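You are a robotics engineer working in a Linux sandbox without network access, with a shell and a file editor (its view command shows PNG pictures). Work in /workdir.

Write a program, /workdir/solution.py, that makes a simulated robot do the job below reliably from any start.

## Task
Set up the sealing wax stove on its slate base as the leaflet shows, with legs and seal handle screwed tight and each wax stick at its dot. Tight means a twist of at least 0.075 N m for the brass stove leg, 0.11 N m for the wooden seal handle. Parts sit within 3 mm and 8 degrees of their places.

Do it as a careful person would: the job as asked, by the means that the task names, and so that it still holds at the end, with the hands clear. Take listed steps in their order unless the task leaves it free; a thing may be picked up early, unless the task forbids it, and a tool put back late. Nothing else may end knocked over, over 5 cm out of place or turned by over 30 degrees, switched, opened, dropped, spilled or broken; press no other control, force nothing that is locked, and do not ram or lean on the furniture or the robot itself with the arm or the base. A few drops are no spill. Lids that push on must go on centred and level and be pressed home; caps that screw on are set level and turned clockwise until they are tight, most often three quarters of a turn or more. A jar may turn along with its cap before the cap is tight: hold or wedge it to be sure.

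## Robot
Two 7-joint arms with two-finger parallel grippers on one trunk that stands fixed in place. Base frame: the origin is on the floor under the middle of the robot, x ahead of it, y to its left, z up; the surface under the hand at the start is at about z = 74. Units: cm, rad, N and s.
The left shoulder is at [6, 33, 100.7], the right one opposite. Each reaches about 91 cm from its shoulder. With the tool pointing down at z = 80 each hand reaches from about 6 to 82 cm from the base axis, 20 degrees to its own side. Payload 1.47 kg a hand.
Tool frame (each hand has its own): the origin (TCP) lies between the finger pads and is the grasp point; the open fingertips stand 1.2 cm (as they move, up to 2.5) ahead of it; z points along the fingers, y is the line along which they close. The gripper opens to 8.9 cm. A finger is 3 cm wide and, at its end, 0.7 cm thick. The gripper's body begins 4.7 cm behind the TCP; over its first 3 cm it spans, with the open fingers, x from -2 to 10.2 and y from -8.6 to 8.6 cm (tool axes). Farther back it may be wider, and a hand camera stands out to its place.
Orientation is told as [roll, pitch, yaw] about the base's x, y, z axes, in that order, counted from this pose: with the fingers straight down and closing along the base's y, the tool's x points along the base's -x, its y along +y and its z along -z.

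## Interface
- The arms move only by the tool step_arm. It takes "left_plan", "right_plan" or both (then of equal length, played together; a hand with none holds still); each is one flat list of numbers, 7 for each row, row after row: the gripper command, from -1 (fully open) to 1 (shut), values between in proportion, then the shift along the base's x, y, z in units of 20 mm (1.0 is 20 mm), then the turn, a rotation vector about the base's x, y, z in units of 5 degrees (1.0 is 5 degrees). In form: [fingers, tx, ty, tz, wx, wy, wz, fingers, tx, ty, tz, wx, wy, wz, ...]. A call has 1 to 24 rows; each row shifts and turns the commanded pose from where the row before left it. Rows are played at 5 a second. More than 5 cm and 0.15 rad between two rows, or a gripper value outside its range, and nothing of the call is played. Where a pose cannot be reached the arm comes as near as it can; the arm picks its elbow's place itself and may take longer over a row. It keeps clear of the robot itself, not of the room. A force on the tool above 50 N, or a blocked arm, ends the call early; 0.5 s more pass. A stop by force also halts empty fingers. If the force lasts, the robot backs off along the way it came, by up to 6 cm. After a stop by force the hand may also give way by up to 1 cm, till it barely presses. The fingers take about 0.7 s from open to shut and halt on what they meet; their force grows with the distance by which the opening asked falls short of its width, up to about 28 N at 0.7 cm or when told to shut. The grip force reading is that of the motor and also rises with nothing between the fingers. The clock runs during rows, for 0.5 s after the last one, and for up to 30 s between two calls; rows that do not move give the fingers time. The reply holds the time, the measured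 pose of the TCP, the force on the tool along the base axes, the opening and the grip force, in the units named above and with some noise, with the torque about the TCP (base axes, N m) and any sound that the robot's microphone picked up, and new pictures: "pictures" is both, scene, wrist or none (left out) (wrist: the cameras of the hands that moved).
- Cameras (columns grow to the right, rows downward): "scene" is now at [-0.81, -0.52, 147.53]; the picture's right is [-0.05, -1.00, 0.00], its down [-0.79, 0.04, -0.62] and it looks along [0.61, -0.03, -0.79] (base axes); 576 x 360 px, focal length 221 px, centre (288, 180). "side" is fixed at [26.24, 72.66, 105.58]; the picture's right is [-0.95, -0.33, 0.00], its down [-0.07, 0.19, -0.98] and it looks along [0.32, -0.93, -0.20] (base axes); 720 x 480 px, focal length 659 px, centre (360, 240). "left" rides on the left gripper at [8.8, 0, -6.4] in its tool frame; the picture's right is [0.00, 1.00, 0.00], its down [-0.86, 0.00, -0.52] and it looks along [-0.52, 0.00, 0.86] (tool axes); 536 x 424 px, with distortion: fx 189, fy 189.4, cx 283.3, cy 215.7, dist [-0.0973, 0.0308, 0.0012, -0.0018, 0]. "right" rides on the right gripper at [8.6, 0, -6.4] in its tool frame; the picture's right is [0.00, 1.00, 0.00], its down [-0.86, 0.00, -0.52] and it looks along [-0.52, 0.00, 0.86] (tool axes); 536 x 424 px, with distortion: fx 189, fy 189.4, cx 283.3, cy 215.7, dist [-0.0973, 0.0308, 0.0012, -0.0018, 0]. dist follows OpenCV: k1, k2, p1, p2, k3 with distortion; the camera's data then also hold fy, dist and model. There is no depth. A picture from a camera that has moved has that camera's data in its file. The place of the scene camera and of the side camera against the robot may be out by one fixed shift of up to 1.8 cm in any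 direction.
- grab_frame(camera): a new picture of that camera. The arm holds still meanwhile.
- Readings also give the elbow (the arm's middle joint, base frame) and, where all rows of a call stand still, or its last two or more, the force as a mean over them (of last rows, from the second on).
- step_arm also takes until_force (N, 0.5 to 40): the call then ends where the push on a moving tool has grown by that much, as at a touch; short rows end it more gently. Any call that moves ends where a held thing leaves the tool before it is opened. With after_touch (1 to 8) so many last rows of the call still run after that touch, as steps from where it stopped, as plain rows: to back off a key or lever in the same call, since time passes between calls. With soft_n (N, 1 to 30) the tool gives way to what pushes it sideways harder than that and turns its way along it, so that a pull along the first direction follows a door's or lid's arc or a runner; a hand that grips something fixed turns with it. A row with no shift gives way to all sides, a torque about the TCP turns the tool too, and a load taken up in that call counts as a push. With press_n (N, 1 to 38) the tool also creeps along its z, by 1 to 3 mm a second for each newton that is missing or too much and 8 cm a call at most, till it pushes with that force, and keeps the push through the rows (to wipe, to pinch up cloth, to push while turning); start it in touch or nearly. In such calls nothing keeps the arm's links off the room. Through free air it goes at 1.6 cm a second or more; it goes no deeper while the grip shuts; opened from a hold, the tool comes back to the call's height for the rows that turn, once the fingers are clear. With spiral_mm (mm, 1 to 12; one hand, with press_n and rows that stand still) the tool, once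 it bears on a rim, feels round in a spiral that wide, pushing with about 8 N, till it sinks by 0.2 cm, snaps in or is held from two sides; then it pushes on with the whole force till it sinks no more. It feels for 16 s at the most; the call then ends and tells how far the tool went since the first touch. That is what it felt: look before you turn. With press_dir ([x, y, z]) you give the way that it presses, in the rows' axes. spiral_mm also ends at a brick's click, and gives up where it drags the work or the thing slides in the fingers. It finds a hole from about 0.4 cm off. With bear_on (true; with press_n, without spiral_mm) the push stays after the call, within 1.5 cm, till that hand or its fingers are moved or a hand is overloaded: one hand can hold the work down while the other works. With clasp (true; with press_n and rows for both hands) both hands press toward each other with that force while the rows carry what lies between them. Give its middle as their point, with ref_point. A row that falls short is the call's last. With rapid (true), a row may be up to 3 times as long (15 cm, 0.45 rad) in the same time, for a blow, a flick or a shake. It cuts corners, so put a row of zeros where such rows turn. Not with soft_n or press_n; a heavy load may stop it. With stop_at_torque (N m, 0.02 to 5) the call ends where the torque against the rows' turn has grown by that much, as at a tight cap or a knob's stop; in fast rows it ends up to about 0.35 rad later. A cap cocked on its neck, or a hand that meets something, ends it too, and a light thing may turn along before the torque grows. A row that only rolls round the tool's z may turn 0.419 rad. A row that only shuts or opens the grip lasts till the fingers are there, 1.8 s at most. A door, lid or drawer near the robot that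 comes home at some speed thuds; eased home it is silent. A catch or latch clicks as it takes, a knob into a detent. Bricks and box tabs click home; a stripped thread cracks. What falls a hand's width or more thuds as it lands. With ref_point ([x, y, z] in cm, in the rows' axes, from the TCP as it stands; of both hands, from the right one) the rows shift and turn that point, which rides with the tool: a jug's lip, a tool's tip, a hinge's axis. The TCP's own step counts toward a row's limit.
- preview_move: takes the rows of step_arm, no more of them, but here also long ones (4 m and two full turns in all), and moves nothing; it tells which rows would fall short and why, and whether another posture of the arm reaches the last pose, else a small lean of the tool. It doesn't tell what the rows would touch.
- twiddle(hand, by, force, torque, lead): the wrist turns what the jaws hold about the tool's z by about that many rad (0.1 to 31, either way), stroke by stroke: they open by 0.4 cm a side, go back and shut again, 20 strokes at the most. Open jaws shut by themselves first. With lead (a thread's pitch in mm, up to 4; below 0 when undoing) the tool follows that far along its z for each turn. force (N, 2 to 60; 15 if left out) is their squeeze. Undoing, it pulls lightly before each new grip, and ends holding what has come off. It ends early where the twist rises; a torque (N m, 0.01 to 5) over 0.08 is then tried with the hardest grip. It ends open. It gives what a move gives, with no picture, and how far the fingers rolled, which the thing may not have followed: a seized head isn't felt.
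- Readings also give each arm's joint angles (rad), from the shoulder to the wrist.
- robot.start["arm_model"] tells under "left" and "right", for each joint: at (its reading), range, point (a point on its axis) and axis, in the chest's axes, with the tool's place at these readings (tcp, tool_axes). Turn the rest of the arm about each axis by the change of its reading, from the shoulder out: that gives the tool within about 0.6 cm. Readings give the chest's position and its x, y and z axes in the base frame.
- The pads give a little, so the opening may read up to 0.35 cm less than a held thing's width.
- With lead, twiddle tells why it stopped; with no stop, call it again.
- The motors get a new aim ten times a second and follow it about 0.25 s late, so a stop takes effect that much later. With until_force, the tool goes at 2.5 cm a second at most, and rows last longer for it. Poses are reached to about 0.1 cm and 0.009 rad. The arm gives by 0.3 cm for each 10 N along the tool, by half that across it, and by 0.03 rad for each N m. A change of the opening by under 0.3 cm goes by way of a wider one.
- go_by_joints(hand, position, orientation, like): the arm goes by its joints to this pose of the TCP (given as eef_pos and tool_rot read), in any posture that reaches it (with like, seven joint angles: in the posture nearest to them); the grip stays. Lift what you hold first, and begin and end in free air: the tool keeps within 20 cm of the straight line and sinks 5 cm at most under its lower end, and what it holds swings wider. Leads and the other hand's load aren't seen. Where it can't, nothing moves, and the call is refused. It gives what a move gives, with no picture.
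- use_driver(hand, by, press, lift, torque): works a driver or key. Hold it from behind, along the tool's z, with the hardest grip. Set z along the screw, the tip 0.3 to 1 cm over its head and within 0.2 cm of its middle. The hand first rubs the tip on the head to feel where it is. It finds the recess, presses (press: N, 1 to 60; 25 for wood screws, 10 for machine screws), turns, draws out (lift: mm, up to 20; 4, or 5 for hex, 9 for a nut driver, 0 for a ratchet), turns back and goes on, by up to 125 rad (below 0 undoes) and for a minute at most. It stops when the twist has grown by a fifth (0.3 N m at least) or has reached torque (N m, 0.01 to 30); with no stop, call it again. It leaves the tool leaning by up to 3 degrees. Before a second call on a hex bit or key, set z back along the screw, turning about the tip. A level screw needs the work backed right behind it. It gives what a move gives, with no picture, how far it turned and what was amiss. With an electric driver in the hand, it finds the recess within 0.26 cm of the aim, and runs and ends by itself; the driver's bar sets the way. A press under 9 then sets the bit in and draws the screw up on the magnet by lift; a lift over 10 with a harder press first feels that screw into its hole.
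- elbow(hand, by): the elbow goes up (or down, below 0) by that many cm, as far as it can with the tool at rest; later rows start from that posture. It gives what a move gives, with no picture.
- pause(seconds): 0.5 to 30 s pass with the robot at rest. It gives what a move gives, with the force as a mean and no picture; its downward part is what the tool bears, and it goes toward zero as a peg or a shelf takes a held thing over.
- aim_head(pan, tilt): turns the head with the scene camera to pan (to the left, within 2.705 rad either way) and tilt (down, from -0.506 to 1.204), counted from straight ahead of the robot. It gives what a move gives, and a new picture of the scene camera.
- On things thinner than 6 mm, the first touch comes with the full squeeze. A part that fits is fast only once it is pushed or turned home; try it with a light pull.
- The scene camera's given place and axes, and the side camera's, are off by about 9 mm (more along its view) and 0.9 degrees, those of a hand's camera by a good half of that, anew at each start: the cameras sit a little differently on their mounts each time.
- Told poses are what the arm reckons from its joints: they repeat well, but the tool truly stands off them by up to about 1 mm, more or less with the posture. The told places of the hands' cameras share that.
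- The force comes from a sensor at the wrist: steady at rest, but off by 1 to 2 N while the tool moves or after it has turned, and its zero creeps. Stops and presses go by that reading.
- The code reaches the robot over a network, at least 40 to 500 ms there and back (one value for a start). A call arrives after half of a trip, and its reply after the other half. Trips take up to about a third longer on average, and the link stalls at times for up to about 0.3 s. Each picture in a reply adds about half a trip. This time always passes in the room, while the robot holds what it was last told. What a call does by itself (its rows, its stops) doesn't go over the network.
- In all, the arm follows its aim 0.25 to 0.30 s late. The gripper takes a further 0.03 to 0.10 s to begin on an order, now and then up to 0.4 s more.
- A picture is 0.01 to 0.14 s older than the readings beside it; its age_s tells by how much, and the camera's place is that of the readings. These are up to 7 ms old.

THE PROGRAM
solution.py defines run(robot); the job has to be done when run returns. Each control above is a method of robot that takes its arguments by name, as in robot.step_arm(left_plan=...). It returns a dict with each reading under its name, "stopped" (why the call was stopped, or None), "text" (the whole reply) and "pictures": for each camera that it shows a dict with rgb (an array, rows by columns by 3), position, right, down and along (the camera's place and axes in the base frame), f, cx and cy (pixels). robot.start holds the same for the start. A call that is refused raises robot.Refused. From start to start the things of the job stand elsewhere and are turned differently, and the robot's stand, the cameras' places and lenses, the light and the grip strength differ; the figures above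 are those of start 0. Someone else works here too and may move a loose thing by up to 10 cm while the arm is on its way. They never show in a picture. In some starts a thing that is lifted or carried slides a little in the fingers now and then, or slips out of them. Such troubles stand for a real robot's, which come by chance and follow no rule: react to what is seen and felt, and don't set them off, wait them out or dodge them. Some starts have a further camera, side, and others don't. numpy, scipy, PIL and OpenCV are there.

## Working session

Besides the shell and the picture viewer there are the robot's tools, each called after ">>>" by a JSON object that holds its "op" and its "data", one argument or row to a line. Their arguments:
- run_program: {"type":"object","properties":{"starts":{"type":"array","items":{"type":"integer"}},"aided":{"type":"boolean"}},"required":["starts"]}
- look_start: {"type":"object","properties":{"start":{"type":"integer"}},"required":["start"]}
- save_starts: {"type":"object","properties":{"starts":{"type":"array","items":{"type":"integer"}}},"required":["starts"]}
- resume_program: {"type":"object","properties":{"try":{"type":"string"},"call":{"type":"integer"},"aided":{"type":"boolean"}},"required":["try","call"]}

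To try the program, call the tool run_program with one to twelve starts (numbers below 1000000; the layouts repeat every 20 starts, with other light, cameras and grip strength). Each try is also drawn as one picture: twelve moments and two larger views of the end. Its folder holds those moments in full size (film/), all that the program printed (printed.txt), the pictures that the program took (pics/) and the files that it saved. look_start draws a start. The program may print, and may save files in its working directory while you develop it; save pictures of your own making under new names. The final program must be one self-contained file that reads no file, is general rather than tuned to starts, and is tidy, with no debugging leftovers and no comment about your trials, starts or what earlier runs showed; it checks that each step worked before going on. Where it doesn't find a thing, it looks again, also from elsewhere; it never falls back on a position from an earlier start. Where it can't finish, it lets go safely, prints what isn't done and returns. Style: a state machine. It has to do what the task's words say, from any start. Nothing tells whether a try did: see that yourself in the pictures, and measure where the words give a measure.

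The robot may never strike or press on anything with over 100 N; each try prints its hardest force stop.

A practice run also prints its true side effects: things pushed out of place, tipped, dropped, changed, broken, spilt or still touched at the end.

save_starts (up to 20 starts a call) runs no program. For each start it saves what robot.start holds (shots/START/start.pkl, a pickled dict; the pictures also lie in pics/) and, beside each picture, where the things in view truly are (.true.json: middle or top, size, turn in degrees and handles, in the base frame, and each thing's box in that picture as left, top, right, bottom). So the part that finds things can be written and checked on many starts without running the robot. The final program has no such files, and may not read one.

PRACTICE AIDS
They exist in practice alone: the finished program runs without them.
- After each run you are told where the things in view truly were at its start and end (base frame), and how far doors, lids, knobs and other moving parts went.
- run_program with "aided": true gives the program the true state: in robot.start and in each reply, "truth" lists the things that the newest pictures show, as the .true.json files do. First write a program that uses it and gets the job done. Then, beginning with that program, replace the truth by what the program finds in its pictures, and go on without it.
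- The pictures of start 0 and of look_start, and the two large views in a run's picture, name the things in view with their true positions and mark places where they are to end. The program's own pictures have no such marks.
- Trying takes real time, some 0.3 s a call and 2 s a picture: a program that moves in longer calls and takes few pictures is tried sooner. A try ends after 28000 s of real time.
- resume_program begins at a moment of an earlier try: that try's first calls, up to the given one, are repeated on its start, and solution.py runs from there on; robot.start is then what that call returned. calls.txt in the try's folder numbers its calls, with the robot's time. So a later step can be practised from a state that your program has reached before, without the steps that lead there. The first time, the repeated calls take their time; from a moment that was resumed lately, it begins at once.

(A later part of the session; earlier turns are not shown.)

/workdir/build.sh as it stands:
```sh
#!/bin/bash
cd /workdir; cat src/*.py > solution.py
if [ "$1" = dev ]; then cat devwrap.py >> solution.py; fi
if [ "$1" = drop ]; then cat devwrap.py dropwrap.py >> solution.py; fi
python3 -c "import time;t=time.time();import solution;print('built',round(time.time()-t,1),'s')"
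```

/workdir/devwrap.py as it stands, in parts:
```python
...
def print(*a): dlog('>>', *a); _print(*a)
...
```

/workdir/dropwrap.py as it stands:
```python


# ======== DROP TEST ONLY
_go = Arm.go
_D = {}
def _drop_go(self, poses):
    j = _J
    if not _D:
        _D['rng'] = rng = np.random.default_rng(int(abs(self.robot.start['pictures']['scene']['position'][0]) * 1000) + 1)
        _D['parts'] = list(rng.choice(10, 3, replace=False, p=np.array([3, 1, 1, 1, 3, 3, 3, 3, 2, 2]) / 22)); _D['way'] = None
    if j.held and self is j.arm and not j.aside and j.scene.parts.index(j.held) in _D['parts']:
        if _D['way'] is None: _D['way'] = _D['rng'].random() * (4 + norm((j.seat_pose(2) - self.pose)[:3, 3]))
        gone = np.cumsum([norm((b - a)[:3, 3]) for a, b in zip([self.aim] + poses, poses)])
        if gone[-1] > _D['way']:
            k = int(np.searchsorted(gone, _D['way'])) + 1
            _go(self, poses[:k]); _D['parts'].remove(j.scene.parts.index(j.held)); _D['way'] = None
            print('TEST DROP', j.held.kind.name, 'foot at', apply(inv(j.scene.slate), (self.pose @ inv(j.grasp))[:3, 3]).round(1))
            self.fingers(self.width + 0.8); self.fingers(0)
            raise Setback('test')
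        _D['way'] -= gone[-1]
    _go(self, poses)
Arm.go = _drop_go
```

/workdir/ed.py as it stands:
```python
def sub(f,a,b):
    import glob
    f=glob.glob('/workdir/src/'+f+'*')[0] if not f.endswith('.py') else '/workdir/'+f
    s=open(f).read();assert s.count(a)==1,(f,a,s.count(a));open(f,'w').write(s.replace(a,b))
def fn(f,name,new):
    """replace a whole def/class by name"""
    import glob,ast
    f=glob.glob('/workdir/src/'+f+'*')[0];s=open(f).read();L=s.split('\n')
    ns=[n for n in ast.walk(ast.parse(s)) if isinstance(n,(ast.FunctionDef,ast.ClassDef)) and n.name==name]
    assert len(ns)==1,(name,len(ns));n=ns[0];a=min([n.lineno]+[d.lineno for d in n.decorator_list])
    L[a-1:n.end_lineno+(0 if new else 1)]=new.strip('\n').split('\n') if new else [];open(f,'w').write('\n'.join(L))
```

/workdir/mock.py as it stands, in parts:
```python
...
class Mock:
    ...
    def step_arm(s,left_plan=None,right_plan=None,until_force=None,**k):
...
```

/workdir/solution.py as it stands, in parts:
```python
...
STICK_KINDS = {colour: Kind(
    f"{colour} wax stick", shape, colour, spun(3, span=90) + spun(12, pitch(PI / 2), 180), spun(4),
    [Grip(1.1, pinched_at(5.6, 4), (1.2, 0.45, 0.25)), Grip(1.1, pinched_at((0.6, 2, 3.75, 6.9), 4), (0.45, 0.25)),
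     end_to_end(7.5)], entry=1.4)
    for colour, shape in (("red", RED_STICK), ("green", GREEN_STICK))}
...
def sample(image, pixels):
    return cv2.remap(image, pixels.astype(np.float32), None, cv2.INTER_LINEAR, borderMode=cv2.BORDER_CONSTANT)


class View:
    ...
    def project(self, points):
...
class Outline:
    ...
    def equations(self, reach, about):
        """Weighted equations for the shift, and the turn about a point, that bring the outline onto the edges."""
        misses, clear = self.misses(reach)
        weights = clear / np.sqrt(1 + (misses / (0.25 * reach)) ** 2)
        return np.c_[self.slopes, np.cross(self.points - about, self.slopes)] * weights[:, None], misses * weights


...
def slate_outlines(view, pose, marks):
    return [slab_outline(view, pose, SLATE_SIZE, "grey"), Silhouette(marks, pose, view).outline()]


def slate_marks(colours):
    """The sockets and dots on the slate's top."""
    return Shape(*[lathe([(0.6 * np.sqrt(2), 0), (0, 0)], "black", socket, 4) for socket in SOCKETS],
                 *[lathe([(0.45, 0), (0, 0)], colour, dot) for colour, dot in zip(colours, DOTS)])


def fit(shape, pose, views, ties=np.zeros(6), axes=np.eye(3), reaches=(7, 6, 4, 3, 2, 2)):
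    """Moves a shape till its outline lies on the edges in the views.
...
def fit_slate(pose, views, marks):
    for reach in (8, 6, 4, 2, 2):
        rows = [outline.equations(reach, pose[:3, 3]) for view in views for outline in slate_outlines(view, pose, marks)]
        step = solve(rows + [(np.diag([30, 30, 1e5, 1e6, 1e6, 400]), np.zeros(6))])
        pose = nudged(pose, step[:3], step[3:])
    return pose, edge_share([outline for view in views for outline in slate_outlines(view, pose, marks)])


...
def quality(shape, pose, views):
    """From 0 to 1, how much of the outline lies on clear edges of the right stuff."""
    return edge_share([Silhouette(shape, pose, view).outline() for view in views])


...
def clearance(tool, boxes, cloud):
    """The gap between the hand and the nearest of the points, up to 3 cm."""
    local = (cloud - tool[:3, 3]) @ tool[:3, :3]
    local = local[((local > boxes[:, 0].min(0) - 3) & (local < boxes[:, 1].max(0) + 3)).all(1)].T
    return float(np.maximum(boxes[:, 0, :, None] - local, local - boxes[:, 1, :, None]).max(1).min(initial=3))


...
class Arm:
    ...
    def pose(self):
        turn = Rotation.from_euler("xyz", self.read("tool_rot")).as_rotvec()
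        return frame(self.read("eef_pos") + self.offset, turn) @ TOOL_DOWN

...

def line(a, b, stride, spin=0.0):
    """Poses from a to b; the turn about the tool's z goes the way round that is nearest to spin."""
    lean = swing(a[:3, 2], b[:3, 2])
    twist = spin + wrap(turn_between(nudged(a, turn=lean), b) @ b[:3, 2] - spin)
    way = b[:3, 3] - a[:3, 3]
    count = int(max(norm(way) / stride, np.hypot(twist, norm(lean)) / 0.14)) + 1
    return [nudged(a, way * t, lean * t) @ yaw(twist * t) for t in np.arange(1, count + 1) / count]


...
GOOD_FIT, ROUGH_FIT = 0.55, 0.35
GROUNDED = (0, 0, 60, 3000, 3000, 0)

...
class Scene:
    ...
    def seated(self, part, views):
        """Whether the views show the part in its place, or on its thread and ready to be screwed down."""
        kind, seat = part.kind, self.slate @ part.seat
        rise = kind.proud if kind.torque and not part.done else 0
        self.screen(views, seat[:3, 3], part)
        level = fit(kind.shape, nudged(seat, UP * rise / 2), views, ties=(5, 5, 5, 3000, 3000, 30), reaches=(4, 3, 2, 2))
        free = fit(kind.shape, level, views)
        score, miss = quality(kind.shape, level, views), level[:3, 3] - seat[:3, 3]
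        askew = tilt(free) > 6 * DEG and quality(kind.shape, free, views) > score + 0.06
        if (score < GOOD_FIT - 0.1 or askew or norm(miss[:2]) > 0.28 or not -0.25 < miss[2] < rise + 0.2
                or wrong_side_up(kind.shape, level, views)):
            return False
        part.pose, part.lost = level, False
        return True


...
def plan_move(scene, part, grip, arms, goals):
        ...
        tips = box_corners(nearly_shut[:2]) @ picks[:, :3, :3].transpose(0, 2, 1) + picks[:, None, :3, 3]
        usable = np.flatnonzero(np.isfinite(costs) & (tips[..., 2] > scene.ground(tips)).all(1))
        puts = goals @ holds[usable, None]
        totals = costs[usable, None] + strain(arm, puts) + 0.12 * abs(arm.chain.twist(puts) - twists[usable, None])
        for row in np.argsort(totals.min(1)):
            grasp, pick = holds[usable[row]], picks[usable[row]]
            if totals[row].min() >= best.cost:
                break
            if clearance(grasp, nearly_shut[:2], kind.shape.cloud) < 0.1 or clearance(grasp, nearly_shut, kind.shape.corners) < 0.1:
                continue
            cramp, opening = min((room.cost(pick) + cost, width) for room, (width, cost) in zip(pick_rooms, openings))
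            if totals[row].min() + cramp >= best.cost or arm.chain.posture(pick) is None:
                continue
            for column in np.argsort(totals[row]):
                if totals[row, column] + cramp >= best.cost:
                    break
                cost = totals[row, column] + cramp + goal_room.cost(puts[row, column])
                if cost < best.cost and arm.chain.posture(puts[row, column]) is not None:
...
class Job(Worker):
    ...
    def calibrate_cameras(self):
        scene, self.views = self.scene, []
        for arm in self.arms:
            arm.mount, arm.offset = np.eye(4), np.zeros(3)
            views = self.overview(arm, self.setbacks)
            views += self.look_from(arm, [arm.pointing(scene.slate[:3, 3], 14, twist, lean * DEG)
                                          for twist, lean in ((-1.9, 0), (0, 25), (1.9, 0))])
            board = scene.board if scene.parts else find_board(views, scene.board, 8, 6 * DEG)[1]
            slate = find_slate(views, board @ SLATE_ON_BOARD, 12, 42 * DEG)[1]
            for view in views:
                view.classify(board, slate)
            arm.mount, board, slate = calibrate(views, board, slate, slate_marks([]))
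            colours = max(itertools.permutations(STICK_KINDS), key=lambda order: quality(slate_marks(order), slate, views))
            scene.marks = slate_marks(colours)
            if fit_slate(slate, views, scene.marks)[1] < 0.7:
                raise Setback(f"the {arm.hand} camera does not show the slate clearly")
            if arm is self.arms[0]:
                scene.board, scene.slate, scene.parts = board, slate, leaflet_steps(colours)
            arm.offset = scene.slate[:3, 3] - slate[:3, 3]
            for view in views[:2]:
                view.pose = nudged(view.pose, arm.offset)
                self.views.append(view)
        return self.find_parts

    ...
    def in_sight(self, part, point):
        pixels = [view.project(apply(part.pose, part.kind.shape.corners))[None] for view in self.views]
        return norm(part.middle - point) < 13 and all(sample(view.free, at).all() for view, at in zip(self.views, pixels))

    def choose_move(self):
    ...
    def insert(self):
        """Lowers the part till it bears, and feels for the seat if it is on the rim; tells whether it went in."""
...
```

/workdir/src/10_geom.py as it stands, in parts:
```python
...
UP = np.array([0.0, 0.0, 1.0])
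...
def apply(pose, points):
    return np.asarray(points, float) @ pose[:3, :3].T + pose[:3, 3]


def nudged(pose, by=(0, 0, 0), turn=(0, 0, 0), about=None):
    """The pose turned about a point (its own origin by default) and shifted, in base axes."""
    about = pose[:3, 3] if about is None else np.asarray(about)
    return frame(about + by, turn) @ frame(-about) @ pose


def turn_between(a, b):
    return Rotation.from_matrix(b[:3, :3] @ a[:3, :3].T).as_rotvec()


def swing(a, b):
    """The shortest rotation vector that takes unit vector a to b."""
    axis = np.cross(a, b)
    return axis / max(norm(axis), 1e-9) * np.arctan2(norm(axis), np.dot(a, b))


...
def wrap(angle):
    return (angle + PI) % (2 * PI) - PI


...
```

```bash
cd /workdir && cat > /tmp/t.py <<'EOF'
import sys; sys.path.insert(0,'/workdir')
from ed import *
sub('30', """        rows = [outline.equations(reach, pose[:3, 3]) for view in views for outline in slate_outlines(view, pose, marks)]
""", """        rows = [outline.equations(reach, pose[:3, 3])
                for view in views for outline in slate_outlines(view, pose, marks)]
""")
sub('60', """        level = fit(kind.shape, nudged(seat, UP * rise / 2), views, ties=(5, 5, 5, 3000, 3000, 30), reaches=(4, 3, 2, 2))
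""", """        level = fit(kind.shape, nudged(seat, UP * rise / 2), views, UPRIGHT, reaches=(4, 3, 2, 2))
""")
sub('60', "GROUNDED = (0, 0, 60, 3000, 3000, 0)", "GROUNDED, UPRIGHT = (0, 0, 60, 3000, 3000, 0), (5, 5, 5, 3000, 3000, 30)  # ties for a fit")
sub('70', """            if clearance(grasp, nearly_shut[:2], kind.shape.cloud) < 0.1 or clearance(grasp, nearly_shut, kind.shape.corners) < 0.1:
""", """            if (clearance(grasp, nearly_shut[:2], kind.shape.cloud) < 0.1
                    or clearance(grasp, nearly_shut, kind.shape.corners) < 0.1):
""")
sub('80', """            colours = max(itertools.permutations(STICK_KINDS), key=lambda order: quality(slate_marks(order), slate, views))
""", """            colours = max(itertools.permutations(STICK_KINDS),
                          key=lambda order: quality(slate_marks(order), slate, views))
""")
sub('80', """        pixels = [view.project(apply(part.pose, part.kind.shape.corners))[None] for view in self.views]
        return norm(part.middle - point) < 13 and all(sample(view.free, at).all() for view, at in zip(self.views, pixels))
""", """        corners = apply(part.pose, part.kind.shape.corners)
        return (norm(part.middle - point) < 13
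                and all(sample(view.free, view.project(corners)[None]).all() for view in self.views))
""")
sub('50', '''def line(a, b, stride, spin=0.0):
    """Poses from a to b; the turn about the tool's z goes the way round that is nearest to spin."""
    lean = swing(a[:3, 2], b[:3, 2])
    twist = spin + wrap(turn_between(nudged(a, turn=lean), b) @ b[:3, 2] - spin)
''', '''def line(a, b, stride):
    """Poses that lead evenly from a to b."""
    lean = swing(a[:3, 2], b[:3, 2])
    twist = turn_between(nudged(a, turn=lean), b) @ b[:3, 2]
''')
EOF
grep -n "UPRIGHT" src/*.py; python3 /tmp/t.py; awk 'length>120{print FILENAME": "FNR": "$0}' src/*.py; grep -n "line(" src/*.py | grep -v outline; cat src/10_geom.py | sed -n 1,95p; ./build.sh dev && timeout 500 python3 mock.py 3 | tail -20; ./build.sh; python3 -m pyflakes solution.py 2>&1 | head
```

```text
src/30_vision.py:178:    return Outline(view, points[far], np.cross(outward[far], UP), outward[far], np.full(far.sum(), STUFFS.index(stuff)))
src/50_arm.py:126:        self.go(line(self.aim, pose, stride))
src/50_arm.py:138:        stopped = self.follow(line(start, nudged(start, way), stride), until_force=force)
src/50_arm.py:202:            self.follow(line(self.aim, nudged(self.aim, UP * max(0, height - self.aim[2, 3])), 3))
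src/50_arm.py:215:def line(a, b, stride):
src/50_arm.py:225:    return [pose for a, b in zip([start] + poses, poses) for pose in line(a, b, stride)]
src/80_job.py:158:            helper.follow(line(helper.aim, pose, 3))
"""Sets up the sealing wax stove in the order of its leaflet.

Lengths are in cm, angles in rad, and poses are 4 x 4 matrices in the robot's base frame.
Things are found by fitting their outlines to the pictures of the hand cameras, whose mounts
are first calibrated on the slate. The state machine at the end of the file does the job.
"""
import itertools
from collections import namedtuple
from dataclasses import dataclass

import cv2
import numpy as np
from numpy.linalg import inv, norm
from scipy.ndimage import gaussian_filter1d, maximum_filter1d
from scipy.spatial import cKDTree
from scipy.spatial.transform import Rotation

PI = np.pi
DEG = PI / 180
UP = np.array([0.0, 0.0, 1.0])


class Setback(Exception):
    """Something did not work; the message says what."""


# ---------------------------------------------------------------- poses

def frame(place=(0, 0, 0), turn=(0, 0, 0)):
    pose = np.eye(4)
    pose[:3, :3] = cv2.Rodrigues(np.array(turn, float))[0]
    pose[:3, 3] = place
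    return pose


def shift(x=0.0, y=0.0, z=0.0):
    return frame((x, y, z))


def roll(angle):
    return frame(turn=(angle, 0, 0))


def pitch(angle):
    return frame(turn=(0, angle, 0))


def yaw(angle):
    return frame(turn=(0, 0, angle))


def apply(pose, points):
    return np.asarray(points, float) @ pose[:3, :3].T + pose[:3, 3]


def nudged(pose, by=(0, 0, 0), turn=(0, 0, 0), about=None):
    """The pose turned about a point (its own origin by default) and shifted, in base axes."""
    about = pose[:3, 3] if about is None else np.asarray(about)
    return frame(about + by, turn) @ frame(-about) @ pose


def turn_between(a, b):
    return Rotation.from_matrix(b[:3, :3] @ a[:3, :3].T).as_rotvec()


def swing(a, b):
    """The shortest rotation vector that takes unit vector a to b."""
    axis = np.cross(a, b)
    return axis / max(norm(axis), 1e-9) * np.arctan2(norm(axis), np.dot(a, b))


def tilt(pose):
    return float(np.arccos(np.clip(pose[2, 2], -1, 1)))


def wrap(angle):
    return (angle + PI) % (2 * PI) - PI


def circle(count):
    return np.arange(count) * 2 * PI / count


def grid(*axes):
    return np.stack(np.meshgrid(*axes, indexing="ij"), -1)


def within(points, pose, size):
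    """Which points lie over or under a slab."""
    return (abs(apply(inv(pose), points)[..., :2]) < size[:2] / 2).all(-1)


TOOL_DOWN = pitch(PI)


built 0.5 s
['3'] sim 707s real 48s bad []
built 0.4 s
python3.13: No module named pyflakes
```

>>> {"op": "run_program", "data": {
  "starts": [100,101,102,103,104,105,106,107,108,109,110,111]
}}

```text
start 100: the program ran to its end; ended at 884 s after 331 calls; force stops 0; side effects: none; picture: runs/017_start100/film.png
truly, at the start (base frame, cm): unlit tea light middle [73.1, 20.6, 74.7], turned -86.0 degrees; copper trivet middle [41.9, 11.6, 75.1], turned -141.0 degrees; melting spoon middle [44.8, -11.9, 75.3], turned -110.0 degrees; square brass seal middle [51.3, -22.4, 76.4], turned -81.0 degrees; red wax stick middle [63.2, -30.0, 78.8], turned -90.0 degrees; green wax stick middle [63.2, -37.0, 78.8], turned -90.0 degrees; brass stove leg middle [65.7, 5.5, 78.0], turned -90.0 degrees; brass stove leg middle [65.7, 10.5, 78.0], turned -90.0 degrees; brass stove leg middle [65.7, 15.5, 78.0], turned -90.0 degrees; wooden seal handle middle [53.8, -36.2, 78.4], turned -172.0 degrees; wax stove board middle [57.2, -12.0, 75.3], turned -90.0 degrees; slate stove base middle [62.7, -12.0, 79.4], turned -90.0 degrees
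truly, at the end (base frame, cm): unlit tea light middle [62.8, -9.2, 77.3], turned -116.0 degrees; copper trivet middle [62.7, -10.1, 82.7], turned -90.0 degrees; melting spoon middle [62.8, -5.4, 83.1], turned -90.0 degrees; square brass seal middle [62.7, -17.8, 77.6], turned -88.0 degrees; red wax stick middle [65.7, -23.2, 79.4], turned -90.0 degrees; green wax stick middle [59.7, -23.2, 79.4], turned -90.0 degrees; brass stove leg middle [65.7, -7.5, 80.0], turned -81.0 degrees; brass stove leg middle [62.7, -12.6, 80.0], turned -105.0 degrees; brass stove leg middle [59.8, -7.5, 80.0], turned -105.0 degrees; wooden seal handle middle [62.7, -17.8, 81.5], turned -156.0 degrees
The stove is set up.

start 101: the program ran to its end; ended at 786 s after 303 calls; force stops 0; side effects: none; picture: runs/017_start101/film.png
truly, at the start (base frame, cm): unlit tea light middle [37.8, 2.0, 75.8], turned 168.0 degrees; copper trivet middle [38.2, 18.4, 74.6], turned -27.0 degrees; melting spoon middle [54.9, -45.6, 75.3], turned 101.0 degrees; square brass seal middle [26.0, -37.2, 75.3], turned 33.0 degrees; red wax stick middle [48.2, -35.0, 78.8], turned -90.0 degrees; green wax stick middle [48.2, -42.0, 78.8], turned -90.0 degrees; brass stove leg middle [50.7, 0.5, 78.0], turned -90.0 degrees; brass stove leg middle [50.7, 5.5, 78.0], turned -90.0 degrees; brass stove leg middle [50.7, 10.5, 78.0], turned -90.0 degrees; wooden seal handle middle [39.2, -46.8, 78.4], turned -144.0 degrees; slate stove base middle [47.7, -17.0, 79.4], turned -90.0 degrees; wax stove board middle [42.2, -17.0, 75.3], turned -90.0 degrees; wax stove leaflet middle [69.2, -17.0, 87.3], turned -90.0 degrees
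truly, at the end (base frame, cm): unlit tea light middle [47.6, -14.2, 77.3], turned 168.0 degrees; copper trivet middle [47.7, -15.1, 82.7], turned -90.0 degrees; melting spoon middle [47.6, -10.2, 83.1], turned -90.0 degrees; square brass seal middle [47.7, -22.8, 77.6], turned 1.0 degrees; red wax stick middle [50.7, -28.1, 79.4], turned -92.0 degrees; green wax stick middle [44.7, -28.1, 79.4], turned -91.0 degrees; brass stove leg middle [50.6, -12.5, 80.0], turned -103.0 degrees; brass stove leg middle [47.7, -17.6, 80.0], turned -104.0 degrees; brass stove leg middle [44.7, -12.5, 80.0], turned -118.0 degrees; wooden seal handle middle [47.7, -22.8, 81.5], turned -116.0 degrees
The stove is set up.

start 102: the program ran to its end; ended at 746 s after 295 calls; force stops 0; side effects: none; picture: runs/017_start102/film.png
truly, at the start (base frame, cm): unlit tea light middle [40.4, 10.8, 75.8], turned 47.0 degrees; copper trivet middle [42.3, -1.1, 75.7], turned -37.0 degrees; melting spoon middle [55.7, -44.4, 75.1], turned -141.0 degrees; square brass seal middle [39.8, -26.5, 76.4], turned -30.0 degrees; red wax stick middle [58.2, -30.0, 78.8], turned -90.0 degrees; green wax stick middle [58.2, -37.0, 78.8], turned -90.0 degrees; brass stove leg middle [60.7, 5.5, 78.0], turned -90.0 degrees; brass stove leg middle [60.7, 10.5, 78.0], turned -90.0 degrees; brass stove leg middle [60.7, 15.5, 78.0], turned -90.0 degrees; wooden seal handle middle [42.6, -34.5, 78.4], turned 121.0 degrees; wax stove board middle [52.2, -12.0, 75.3], turned -90.0 degrees; slate stove base middle [57.7, -12.0, 79.4], turned -90.0 degrees; wax stove leaflet middle [79.2, -12.0, 87.3], turned -90.0 degrees
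truly, at the end (base frame, cm): unlit tea light middle [57.7, -9.1, 77.3], turned 48.0 degrees; copper trivet middle [58.4, -8.7, 82.7], turned 30.0 degrees; melting spoon middle [57.6, -5.1, 83.1], turned -89.0 degrees; square brass seal middle [57.7, -17.8, 77.6], turned 2.0 degrees; red wax stick middle [60.7, -23.1, 79.4], turned -91.0 degrees; green wax stick middle [54.7, -23.1, 79.4], turned -90.0 degrees; brass stove leg middle [60.6, -7.4, 80.0], turned -101.0 degrees; brass stove leg middle [54.7, -7.5, 80.0], turned -104.0 degrees; brass stove leg middle [57.7, -12.5, 80.0], turned -118.0 degrees; wooden seal handle middle [57.7, -17.8, 81.5], turned 137.0 degrees
The stove is set up.

start 103: the program ran to its end; ended at 841 s after 301 calls; force stops 0; side effects: none; picture: runs/017_start103/film.png
truly, at the start (base frame, cm): unlit tea light middle [32.0, 11.7, 74.7], turned 160.0 degrees; copper trivet middle [39.7, 23.0, 75.7], turned -63.0 degrees; melting spoon middle [36.4, -13.7, 75.2], turned 161.0 degrees; square brass seal middle [45.3, -26.4, 76.4], turned 156.0 degrees; red wax stick middle [53.2, -25.0, 78.8], turned -90.0 degrees; green wax stick middle [53.2, -32.0, 78.8], turned -90.0 degrees; brass stove leg middle [55.7, 10.5, 78.0], turned -90.0 degrees; brass stove leg middle [55.7, 15.5, 78.0], turned -90.0 degrees; brass stove leg middle [55.7, 20.5, 78.0], turned -90.0 degrees; wooden seal handle middle [47.2, -31.1, 78.4], turned -102.0 degrees; slate stove base middle [52.7, -7.0, 79.4], turned -90.0 degrees; wax stove board middle [47.2, -7.0, 75.3], turned -90.0 degrees; wax stove leaflet middle [74.2, -7.0, 87.3], turned -90.0 degrees
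truly, at the end (base frame, cm): unlit tea light middle [52.7, -4.1, 77.3], turned 145.0 degrees; copper trivet middle [52.7, -5.0, 82.7], turned -90.0 degrees; melting spoon middle [52.7, -0.3, 83.1], turned -90.0 degrees; square brass seal middle [52.7, -12.7, 77.6], turned -178.0 degrees; red wax stick middle [55.7, -18.2, 79.4], turned -88.0 degrees; green wax stick middle [49.7, -18.1, 79.4], turned -93.0 degrees; brass stove leg middle [55.7, -2.4, 80.0], turned -99.0 degrees; brass stove leg middle [52.7, -7.5, 80.0], turned -98.0 degrees; brass stove leg middle [49.8, -2.4, 80.0], turned -112.0 degrees; wooden seal handle middle [52.7, -12.7, 81.5], turned -85.0 degrees
The stove is set up.

start 104: the program ran to its end; ended at 790 s after 298 calls; force stops 0; side effects: none; picture: runs/017_start104/film.png
truly, at the start (base frame, cm): unlit tea light middle [32.6, -6.7, 74.7], turned -76.0 degrees; copper trivet middle [49.1, 18.9, 75.7], turned -26.0 degrees; melting spoon middle [59.3, -29.1, 75.6], turned 97.0 degrees; square brass seal middle [40.0, -15.0, 76.4], turned -107.0 degrees; red wax stick middle [53.2, -20.0, 78.8], turned -90.0 degrees; green wax stick middle [53.2, -27.0, 78.8], turned -90.0 degrees; brass stove leg middle [55.7, 15.5, 78.0], turned -90.0 degrees; brass stove leg middle [55.7, 20.5, 78.0], turned -90.0 degrees; brass stove leg middle [55.7, 25.5, 78.0], turned -90.0 degrees; wooden seal handle middle [36.3, -26.7, 78.4], turned -49.0 degrees; slate stove base middle [52.7, -2.0, 79.4], turned -90.0 degrees; wax stove board middle [47.2, -2.0, 75.3], turned -90.0 degrees; wax stove leaflet middle [74.2, -2.0, 87.3], turned -90.0 degrees
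truly, at the end (base frame, cm): unlit tea light middle [52.8, 0.8, 77.3], turned -107.0 degrees; copper trivet middle [52.8, -0.1, 82.7], turned -90.0 degrees; melting spoon middle [52.8, 4.8, 83.1], turned -90.0 degrees; square brass seal middle [52.7, -7.8, 77.6], turned -88.0 degrees; red wax stick middle [55.7, -13.2, 79.4], turned -91.0 degrees; green wax stick middle [49.7, -13.2, 79.4], turned -89.0 degrees; brass stove leg middle [55.7, 2.5, 80.0], turned -105.0 degrees; brass stove leg middle [52.7, -2.6, 80.0], turned -119.0 degrees; brass stove leg middle [49.8, 2.5, 80.0], turned -120.0 degrees; wooden seal handle middle [52.7, -7.8, 81.5], turned -29.0 degrees
The stove is set up.

start 105: the program ran to its end; ended at 802 s after 302 calls; force stops 0; side effects: none; picture: runs/017_start105/film.png
truly, at the start (base frame, cm): unlit tea light middle [42.4, -6.1, 74.7], turned -81.0 degrees; copper trivet middle [68.4, 29.7, 74.6], turned 89.0 degrees; melting spoon middle [45.1, 3.2, 75.4], turned -56.0 degrees; square brass seal middle [47.0, -27.0, 76.4], turned -61.0 degrees; red wax stick middle [63.2, -25.0, 78.8], turned -90.0 degrees; green wax stick middle [63.2, -32.0, 78.8], turned -90.0 degrees; brass stove leg middle [65.7, 10.5, 78.0], turned -90.0 degrees; brass stove leg middle [65.7, 15.5, 78.0], turned -90.0 degrees; brass stove leg middle [65.7, 20.5, 78.0], turned -90.0 degrees; wooden seal handle middle [40.5, -31.6, 77.3], turned 22.0 degrees; wax stove board middle [57.2, -7.0, 75.3], turned -90.0 degrees; slate stove base middle [62.7, -7.0, 79.4], turned -90.0 degrees
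truly, at the end (base frame, cm): unlit tea light middle [62.8, -4.2, 77.3], turned -96.0 degrees; copper trivet middle [63.5, -3.7, 82.7], turned 30.0 degrees; melting spoon middle [62.7, -0.3, 83.1], turned -90.0 degrees; square brass seal middle [62.7, -12.8, 77.6], turned -88.0 degrees; red wax stick middle [65.8, -18.1, 79.4], turned -90.0 degrees; green wax stick middle [59.8, -18.1, 79.4], turned -89.0 degrees; brass stove leg middle [65.7, -2.5, 80.0], turned -101.0 degrees; brass stove leg middle [62.7, -7.6, 80.0], turned -96.0 degrees; brass stove leg middle [59.8, -2.5, 80.0], turned -97.0 degrees; wooden seal handle middle [62.7, -12.8, 81.5], turned 41.0 degrees
The stove is set up.

start 106: the program ran to its end; ended at 799 s after 295 calls; force stops 0; side effects: none; picture: runs/017_start106/film.png
truly, at the start (base frame, cm): unlit tea light middle [45.4, 24.7, 75.5], turned 42.0 degrees; copper trivet middle [60.3, 29.6, 74.6], turned 27.0 degrees; melting spoon middle [32.6, -8.2, 75.1], turned -124.0 degrees; square brass seal middle [47.5, -30.3, 76.4], turned -22.0 degrees; red wax stick middle [53.2, -25.0, 78.8], turned -90.0 degrees; green wax stick middle [53.2, -32.0, 78.8], turned -90.0 degrees; brass stove leg middle [55.7, 10.5, 78.0], turned -90.0 degrees; brass stove leg middle [55.7, 15.5, 78.0], turned -90.0 degrees; brass stove leg middle [55.7, 20.5, 78.0], turned -90.0 degrees; wooden seal handle middle [42.9, -36.6, 78.4], turned -21.0 degrees; slate stove base middle [52.7, -7.0, 79.4], turned -90.0 degrees; wax stove board middle [47.2, -7.0, 75.3], turned -90.0 degrees; wax stove leaflet middle [74.2, -7.0, 87.3], turned -90.0 degrees
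truly, at the end (base frame, cm): unlit tea light middle [52.7, -4.1, 77.3], turned 2.0 degrees; copper trivet middle [53.5, -3.7, 82.7], turned 30.0 degrees; melting spoon middle [52.7, -0.2, 83.1], turned -90.0 degrees; square brass seal middle [52.7, -12.7, 77.6], turned -88.0 degrees; red wax stick middle [55.7, -18.1, 79.4], turned -91.0 degrees; green wax stick middle [49.7, -18.1, 79.4], turned -90.0 degrees; brass stove leg middle [55.7, -2.4, 80.0], turned -103.0 degrees; brass stove leg middle [49.8, -2.4, 80.0], turned -104.0 degrees; brass stove leg middle [52.7, -7.5, 80.0], turned -118.0 degrees; wooden seal handle middle [52.7, -12.7, 81.5], turned 11.0 degrees
The stove is set up.

start 107: the program ran to its end; ended at 930 s after 346 calls; force stops 0; side effects: none; picture: runs/017_start107/film.png
truly, at the start (base frame, cm): unlit tea light middle [48.5, 16.9, 75.4], turned 119.0 degrees; copper trivet middle [79.4, 21.8, 74.6], turned -11.0 degrees; melting spoon middle [54.7, -7.1, 76.4], turned -90.0 degrees; square brass seal middle [63.1, -23.3, 76.4], turned 2.0 degrees; red wax stick middle [68.2, -25.0, 78.8], turned -90.0 degrees; green wax stick middle [68.2, -32.0, 78.8], turned -90.0 degrees; brass stove leg middle [70.7, 10.5, 78.0], turned -90.0 degrees; brass stove leg middle [70.7, 15.5, 78.0], turned -90.0 degrees; brass stove leg middle [70.7, 20.5, 78.0], turned -90.0 degrees; wooden seal handle middle [65.4, -28.8, 78.4], turned -172.0 degrees; wax stove board middle [62.2, -7.0, 75.3], turned -90.0 degrees; slate stove base middle [67.7, -7.0, 79.4], turned -90.0 degrees
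truly, at the end (base frame, cm): unlit tea light middle [67.7, -4.1, 77.3], turned 104.0 degrees; copper trivet middle [67.7, -5.1, 82.7], turned -90.0 degrees; melting spoon middle [67.7, -0.3, 83.1], turned -90.0 degrees; square brass seal middle [67.7, -12.8, 77.6], turned 2.0 degrees; red wax stick middle [70.7, -18.2, 79.4], turned -92.0 degrees; green wax stick middle [64.7, -18.2, 79.4], turned -92.0 degrees; brass stove leg middle [70.7, -2.5, 80.0], turned -100.0 degrees; brass stove leg middle [67.7, -7.6, 80.0], turned -98.0 degrees; brass stove leg middle [64.8, -2.5, 80.0], turned -105.0 degrees; wooden seal handle middle [67.7, -12.8, 81.5], turned -156.0 degrees
The tea light has moved, or the hand's shade hides it; looking again.
The stove is set up.

start 108: the program ran to its end; ended at 874 s after 333 calls; force stops 0; side effects: none; picture: runs/017_start108/film.png
truly, at the start (base frame, cm): unlit tea light middle [68.8, 37.8, 74.7], turned 94.0 degrees; copper trivet middle [51.8, 4.0, 75.7], turned 21.0 degrees; melting spoon middle [52.8, -7.7, 75.7], turned 144.0 degrees; square brass seal middle [61.2, -19.9, 76.4], turned 115.0 degrees; red wax stick middle [68.2, -15.0, 78.8], turned -90.0 degrees; green wax stick middle [68.2, -22.0, 78.8], turned -90.0 degrees; brass stove leg middle [70.7, 20.5, 78.0], turned -90.0 degrees; brass stove leg middle [70.7, 25.5, 78.0], turned -90.0 degrees; brass stove leg middle [70.7, 30.5, 78.0], turned -90.0 degrees; wooden seal handle middle [55.8, -31.4, 75.1], turned 168.0 degrees
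truly, at the end (base frame, cm): unlit tea light middle [67.7, 5.8, 77.3], turned 64.0 degrees; copper trivet middle [68.5, 6.4, 82.7], turned 30.0 degrees; melting spoon middle [67.7, 9.9, 83.1], turned -90.0 degrees; square brass seal middle [67.7, -2.7, 77.6], turned 92.0 degrees; red wax stick middle [70.7, -8.1, 79.4], turned -88.0 degrees; green wax stick middle [64.7, -8.1, 79.4], turned -90.0 degrees; brass stove leg middle [70.6, 7.6, 80.0], turned -105.0 degrees; brass stove leg middle [67.7, 2.5, 80.0], turned -102.0 degrees; brass stove leg middle [64.7, 7.6, 80.0], turned -103.0 degrees; wooden seal handle middle [67.7, -2.7, 81.5], turned -107.0 degrees
The stove is set up.

start 109: the program ran to its end; ended at 806 s after 308 calls; force stops 0; side effects: none; picture: runs/017_start109/film.png
truly, at the start (base frame, cm): unlit tea light middle [61.4, 18.6, 75.3], turned 17.0 degrees; copper trivet middle [58.4, 29.1, 74.6], turned -13.0 degrees; melting spoon middle [40.2, 7.3, 75.7], turned 89.0 degrees; square brass seal middle [32.5, -22.6, 75.3], turned 131.0 degrees; red wax stick middle [53.2, -25.0, 78.8], turned -90.0 degrees; green wax stick middle [53.2, -32.0, 78.8], turned -90.0 degrees; brass stove leg middle [55.7, 10.5, 78.0], turned -90.0 degrees; brass stove leg middle [55.7, 15.5, 78.0], turned -90.0 degrees; brass stove leg middle [55.7, 20.5, 78.0], turned -90.0 degrees; wooden seal handle middle [49.5, -28.9, 78.4], turned -80.0 degrees; slate stove base middle [52.7, -7.0, 79.4], turned -90.0 degrees; wax stove board middle [47.2, -7.0, 75.3], turned -90.0 degrees; wax stove leaflet middle [74.2, -7.0, 87.3], turned -90.0 degrees
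truly, at the end (base frame, cm): unlit tea light middle [52.6, -4.2, 77.3], turned -14.0 degrees; copper trivet middle [52.7, -5.0, 82.7], turned -90.0 degrees; melting spoon middle [52.6, -0.4, 83.1], turned -90.0 degrees; square brass seal middle [52.7, -12.8, 77.6], turned -178.0 degrees; red wax stick middle [55.6, -18.2, 79.4], turned -90.0 degrees; green wax stick middle [49.7, -18.2, 79.4], turned -89.0 degrees; brass stove leg middle [55.6, -2.5, 80.0], turned -100.0 degrees; brass stove leg middle [52.7, -7.6, 80.0], turned -96.0 degrees; brass stove leg middle [49.7, -2.5, 80.0], turned -114.0 degrees; wooden seal handle middle [52.7, -12.8, 81.5], turned -64.0 degrees
The tea light has moved, or the hand's shade hides it; looking again.
The stove is set up.

start 110: the program ran to its end; ended at 853 s after 348 calls; force stops 0; side effects: none; picture: runs/017_start110/film.png
truly, at the start (base frame, cm): unlit tea light middle [38.3, 8.6, 75.4], turned -178.0 degrees; copper trivet middle [46.7, 8.3, 75.7], turned -123.0 degrees; melting spoon middle [47.8, -29.5, 75.7], turned -99.0 degrees; square brass seal middle [46.5, -38.7, 76.4], turned -130.0 degrees; red wax stick middle [58.2, -35.0, 78.8], turned -90.0 degrees; green wax stick middle [58.2, -42.0, 78.8], turned -90.0 degrees; brass stove leg middle [60.7, 0.5, 78.0], turned -90.0 degrees; brass stove leg middle [60.7, 5.5, 78.0], turned -90.0 degrees; brass stove leg middle [60.7, 10.5, 78.0], turned -90.0 degrees; wooden seal handle middle [49.6, -46.8, 78.4], turned 125.0 degrees; wax stove board middle [52.2, -17.0, 75.3], turned -90.0 degrees; slate stove base middle [57.7, -17.0, 79.4], turned -90.0 degrees
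truly, at the end (base frame, cm): unlit tea light middle [57.7, -14.2, 77.3], turned -178.0 degrees; copper trivet middle [57.7, -15.1, 82.7], turned -90.0 degrees; melting spoon middle [57.9, -10.3, 83.1], turned -91.0 degrees; square brass seal middle [57.7, -22.8, 77.6], turned -88.0 degrees; red wax stick middle [60.8, -28.1, 79.4], turned -91.0 degrees; green wax stick middle [54.7, -28.1, 79.4], turned -88.0 degrees; brass stove leg middle [57.8, -17.6, 80.0], turned -103.0 degrees; brass stove leg middle [54.8, -12.5, 80.0], turned -99.0 degrees; brass stove leg middle [60.7, -12.5, 80.0], turned -101.0 degrees; wooden seal handle middle [57.7, -22.8, 81.5], turned 161.0 degrees
The tea light has moved, or the hand's shade hides it; looking again.
The seal has moved, or the hand's shade hides it; looking again.
The stove is set up.

start 111: the program ran to its end; ended at 860 s after 345 calls; force stops 0; side effects: none; picture: runs/017_start111/film.png
truly, at the start (base frame, cm): unlit tea light middle [41.8, -2.0, 74.7], turned -46.0 degrees; copper trivet middle [68.8, 18.3, 74.6], turned -163.0 degrees; melting spoon middle [49.8, -14.9, 75.7], turned -16.0 degrees; square brass seal middle [43.2, -39.4, 75.7], turned -3.0 degrees; red wax stick middle [63.2, -35.0, 78.8], turned -90.0 degrees; green wax stick middle [63.2, -42.0, 78.8], turned -90.0 degrees; brass stove leg middle [65.7, 0.5, 78.0], turned -90.0 degrees; brass stove leg middle [65.7, 5.5, 78.0], turned -90.0 degrees; brass stove leg middle [65.7, 10.5, 78.0], turned -90.0 degrees; wooden seal handle middle [48.4, -45.2, 78.4], turned -121.0 degrees; wax stove board middle [57.2, -17.0, 75.3], turned -90.0 degrees; slate stove base middle [62.7, -17.0, 79.4], turned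 -90.0 degrees
truly, at the end (base frame, cm): unlit tea light middle [62.8, -14.2, 77.3], turned 13.0 degrees; copper trivet middle [61.9, -13.7, 82.7], turned 150.0 degrees; melting spoon middle [62.7, -10.3, 83.1], turned -90.0 degrees; square brass seal middle [62.7, -22.8, 77.6], turned 92.0 degrees; red wax stick middle [65.7, -28.2, 79.4], turned -90.0 degrees; green wax stick middle [59.7, -28.2, 79.4], turned -91.0 degrees; brass stove leg middle [65.7, -12.5, 80.0], turned -105.0 degrees; brass stove leg middle [62.7, -17.6, 80.0], turned -102.0 degrees; brass stove leg middle [59.8, -12.5, 80.0], turned -105.0 degrees; wooden seal handle middle [62.7, -22.8, 81.5], turned -89.0 degrees
Setback: stopped in row 1 (left hand): the held thing left the tool; the commanded pose is now the measured one.
The stove is set up.
```

```bash
cd /workdir && ls runs/017_start100 && grep -n "twiddle" runs/017_start100/calls.txt | cut -c1-400; echo; for s in 101 102 103 104 105 106 107 108 109 110 111; do echo $s; grep "twiddle" runs/017_start$s/calls.txt | cut -c1-260; done
```

```text
calls.txt
film
film.png
pics
printed.txt
solution.py
89:89 233.2 s twiddle
90:90 253.8 s twiddle
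128:128 387.8 s twiddle
152:152 485.8 s twiddle
153:153 507.8 s twiddle
264:264 757.2 s twiddle
265:265 780.9 s twiddle

101
71 199.1 s twiddle
95 302.7 s twiddle
119 403.0 s twiddle
240 667.0 s twiddle
241 690.7 s twiddle
102
75 214.4 s twiddle
99 314.5 s twiddle
122 411.9 s twiddle
232 638.0 s twiddle
233 661.6 s twiddle
103
72 214.4 s twiddle
96 319.1 s twiddle
121 425.8 s twiddle
234 690.8 s twiddle
235 714.0 s twiddle
104
75 212.9 s twiddle
99 315.2 s twiddle
126 437.8 s twiddle
236 689.9 s twiddle
105
77 214.7 s twiddle
101 319.2 s twiddle
125 423.4 s twiddle
234 666.1 s twiddle
235 689.6 s twiddle
106
76 229.5 s twiddle
101 336.0 s twiddle
125 438.8 s twiddle
233 692.8 s twiddle
107
102 273.3 s twiddle
103 293.1 s twiddle
140 421.1 s twiddle
141 439.9 s twiddle
166 546.5 s twiddle
277 796.0 s twiddle
278 818.5 s twiddle
108
78 225.7 s twiddle
102 326.4 s twiddle
126 427.1 s twiddle
266 743.7 s twiddle
109
81 202.3 s twiddle
82 222.3 s twiddle
106 330.7 s twiddle
130 428.8 s twiddle
245 682.0 s twiddle
246 715.8 s twiddle
110
102 248.1 s twiddle
138 375.6 s twiddle
161 484.4 s twiddle
286 760.3 s twiddle
111
91 235.6 s twiddle
128 364.3 s twiddle
152 476.2 s twiddle
281 746.5 s twiddle
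282 767.0 s twiddle
```

View /workdir/runs/017_start100/film.png

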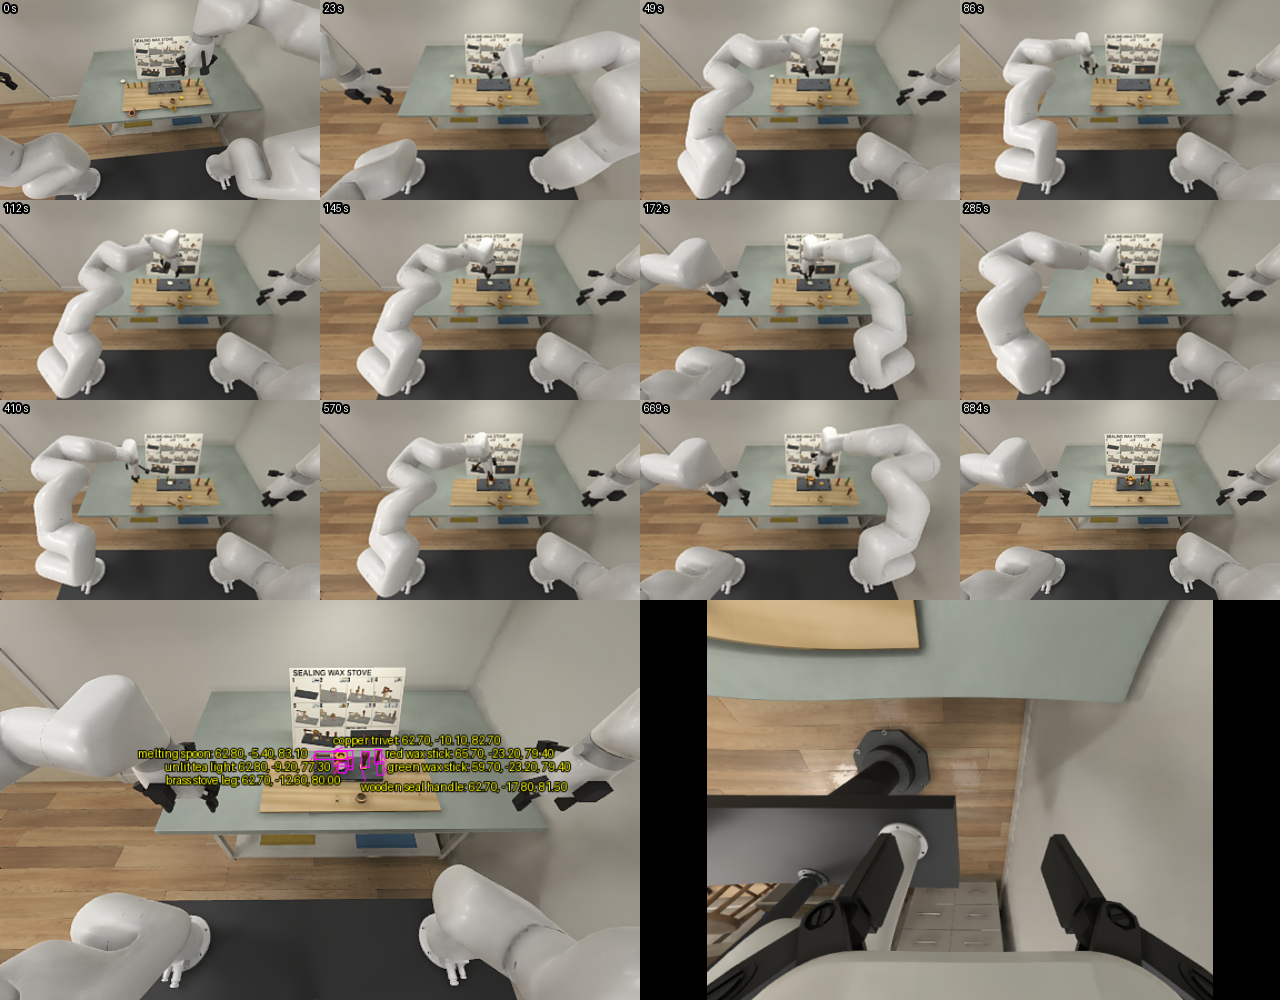

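```bash
cd /workdir && cp solution.py /tmp/final_017.py && md5sum solution.py && cat > solution.py <<'EOF'
import numpy as np
def run(robot):
    r = robot.start
    print(r["text"][:600])
    hand = min(("left", "right"), key=lambda h: r[h + "_eef_pos"][2])
    def show(tag, r):
        legs = [(t.get("middle"), t.get("turn", t.get("turned"))) for t in r.get("truth", []) if ("leg" in str(t.get("name")) or "handle" in str(t.get("name")))] if isinstance(r.get("truth"), list) else r.get("truth")
        near = [t for t in r.get("truth", []) if np.hypot(*(np.array(t["middle"][:2]) - r[hand + "_eef_pos"][:2])) < 1]
        print(tag, "yaw", round(r[hand + "_tool_rot"][2], 3), "tz", r[hand + "_ft_torque"][2], "w", r[hand + "_gripper_width"], [{k: v for k, v in t.items() if k not in ("box", "size")} for t in near])
    def step(g, wz, n=3):
        return robot.step_arm(**{hand + "_plan": [g, 0, 0, 0, 0, 0, wz] + [g, 0, 0, 0, 0, 0, 0] * n}, pictures="wrist")
    show("open", step(0.45, 0))
    show("shut", step(1, 0, 5))
    for i in range(10):
        show("cw", step(1, -0.3))
    show("open", step(0.45, 0))
    show("shut", step(1, 0, 5))
    for i in range(12):
        show("ccw", step(1, 0.3))
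EOF
```

```text
9e3b90e0026c3a05305784d8b6c898fe  solution.py
```

>>> {"op": "resume_program", "data": {
  "try": "017_start100",
  "call": 90,
  "aided": true
}}

```text
start 100: the program crashed; ended at 255 s after 1 calls; force stops 0; side effects: none; picture: runs/018_start100/film.png
truly, at the start (base frame, cm): unlit tea light middle [73.1, 20.6, 74.7], turned -86.0 degrees; copper trivet middle [41.9, 11.6, 75.1], turned -141.0 degrees; melting spoon middle [44.8, -11.9, 75.3], turned -110.0 degrees; square brass seal middle [51.3, -22.4, 76.4], turned -81.0 degrees; red wax stick middle [63.2, -30.0, 78.8], turned -90.0 degrees; green wax stick middle [63.2, -37.0, 78.8], turned -90.0 degrees; brass stove leg middle [65.7, 5.5, 78.0], turned -90.0 degrees; brass stove leg middle [65.7, 10.5, 78.0], turned -90.0 degrees; brass stove leg middle [65.7, 15.5, 78.0], turned -90.0 degrees; wooden seal handle middle [53.8, -36.2, 78.4], turned -172.0 degrees; wax stove board middle [57.2, -12.0, 75.3], turned -90.0 degrees; slate stove base middle [62.7, -12.0, 79.4], turned -90.0 degrees
truly, at the end (base frame, cm): unlit tea light middle [62.8, -9.2, 77.3], turned -116.0 degrees; copper trivet middle [41.9, 11.6, 75.1], turned -142.0 degrees; melting spoon middle [44.8, -11.9, 75.2], turned -113.0 degrees; square brass seal middle [51.3, -22.4, 76.4], turned -81.0 degrees; red wax stick middle [63.2, -30.0, 78.8], turned -90.0 degrees; green wax stick middle [63.2, -37.0, 78.8], turned -90.0 degrees; brass stove leg middle [65.7, -7.5, 80.0], turned -81.0 degrees; brass stove leg middle [65.7, 10.5, 78.0], turned -90.0 degrees; brass stove leg middle [65.7, 15.5, 78.0], turned -90.0 degrees; wooden seal handle middle [53.8, -36.2, 78.4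], turned -172.0 degrees; slate stove base middle [62.7, -12.0, 79.4], turned -90.0 degrees; wax stove board middle [57.2, -12.0, 75.3], turned -90.0 degrees; wax stove leaflet middle [84.2, -12.0, 87.3], turned -90.0 degrees
t: 253.8
left_eef_pos: [30.06, 27.12, 101.08]
left_tool_rot: [0.002, -0.001, 3.138]
left_ft_force: [0.3, 0.4, -0.4]
left_mean force: [0.33, 0.39, -0.46]
left_ft_torque: [-0.06, 0.04, 0.0]
left_gripper_width: 8.88
left_grasp_force: 0.0
left_joint angles: [0.241, -0.824, -0.002, 2.58, 0.0, 1.386, 0.237]
left_elbow: [-11.41, 37.31, 124.5]
right_eef_pos: [65.68, -7.47, 82.46]
right_tool_rot: [0.0, 0.005, -1.983]
right_ft_force: [0.2, 0.1, 0.4]
right_mean force: [0.1, 0.31, 0.25]
right_ft_torque: [-0.02, 0.05, 0.01]
right_gripper_width: 2.26
right_grasp_force: 0.0
right_joint angles: [0.222, 0.775,
Traceback (most recent call last):
  File "solution.py", line 12, in run
    show("open", step(0.45, 0))
    ~~~~^^^^^^^^^^^^^^^^^^^^^^^
  File "solution.py", line 8, in show
    near = [t for t in r.get("truth", []) if np.hypot(*(np.array(t["middle"][:2]) - r[hand + "_eef_pos"][:2])) < 1]
                                                                 ~^^^^^^^^^^
KeyError: 'middle'
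```

```bash
cd /workdir && head -c 900 shots/0/pics/000_scene.true.json 2>/dev/null || ls shots/0 shots/0/pics; sed -i 's/if np.hypot(\*(np.array(t\["middle"\]\[:2\])/if "middle" in t and np.hypot(*(np.array(t["middle"][:2])/; s/print(r\["text"\]\[:600\])/print(r["text"][-500:])/' solution.py; grep -n "truth" devwrap.py
```

```text
{"time_s": 0.0, "things": [{"name": "unlit tea light", "centre": [73.1, 20.6, 74.7], "size": [3.8, 3.8, 1.5], "yaw": -86.0, "tilt": 0, "foot_top_z": [74.0, 75.5], "box": [231, 154, 240, 162]}, {"name": "copper trivet", "centre": [41.9, 11.6, 75.1], "size": [6.6, 7.4, 1.2], "yaw": -141.0, "tilt": 15, "foot_top_z": [73.3, 76.9], "box": [240, 206, 258, 225]}, {"name": "melting spoon", "centre": [44.8, -11.9, 75.3], "size": [11.4, 3.5, 1.7], "yaw": -110.0, "tilt": 28, "foot_top_z": [73.7, 76.9], "box": [300, 203, 330, 216]}, {"name": "square brass seal", "centre": [51.3, -22.4, 76.4], "size": [2.4, 2.4, 2.6], "yaw": -81.0, "tilt": 0, "foot_top_z": [75.1, 77.7], "box": [335, 188, 344, 196]}, {"name": "red wax stick", "centre": [63.2, -30.0, 78.8], "size": [1.1, 1.1, 7.5], "yaw": -90.0, "tilt": 0, "foot_top_z": [75.1, 82.6], "box": [350, 157, 357, 169]}, {"name": "green wax stick", "centre": [12:        s.r, s.Refused, s.start, s.calls, s.t, s.truth = robot, robot.Refused, robot.start, [], 0, []
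16:            s.t = r.get('t', s.t); tr = r.get('truth')
17:            if tr and r.get('pictures'): s.truth = tr['things'] if isinstance(tr, dict) else tr
18:            extra = [l for l in r['text'].split('\n') if l and not l.startswith(('left_', 'right_', 'chest', 'head', 'truth', 't:', 'taken', 'stops so')) and 'joints allow' not in l and 'as was asked' not in l]
33:    c = [(apply(part.pose @ tn, mid) - off - t['centre'], t) for t in job.robot.truth if key in t['name'] for tn in part.kind.turns]
```

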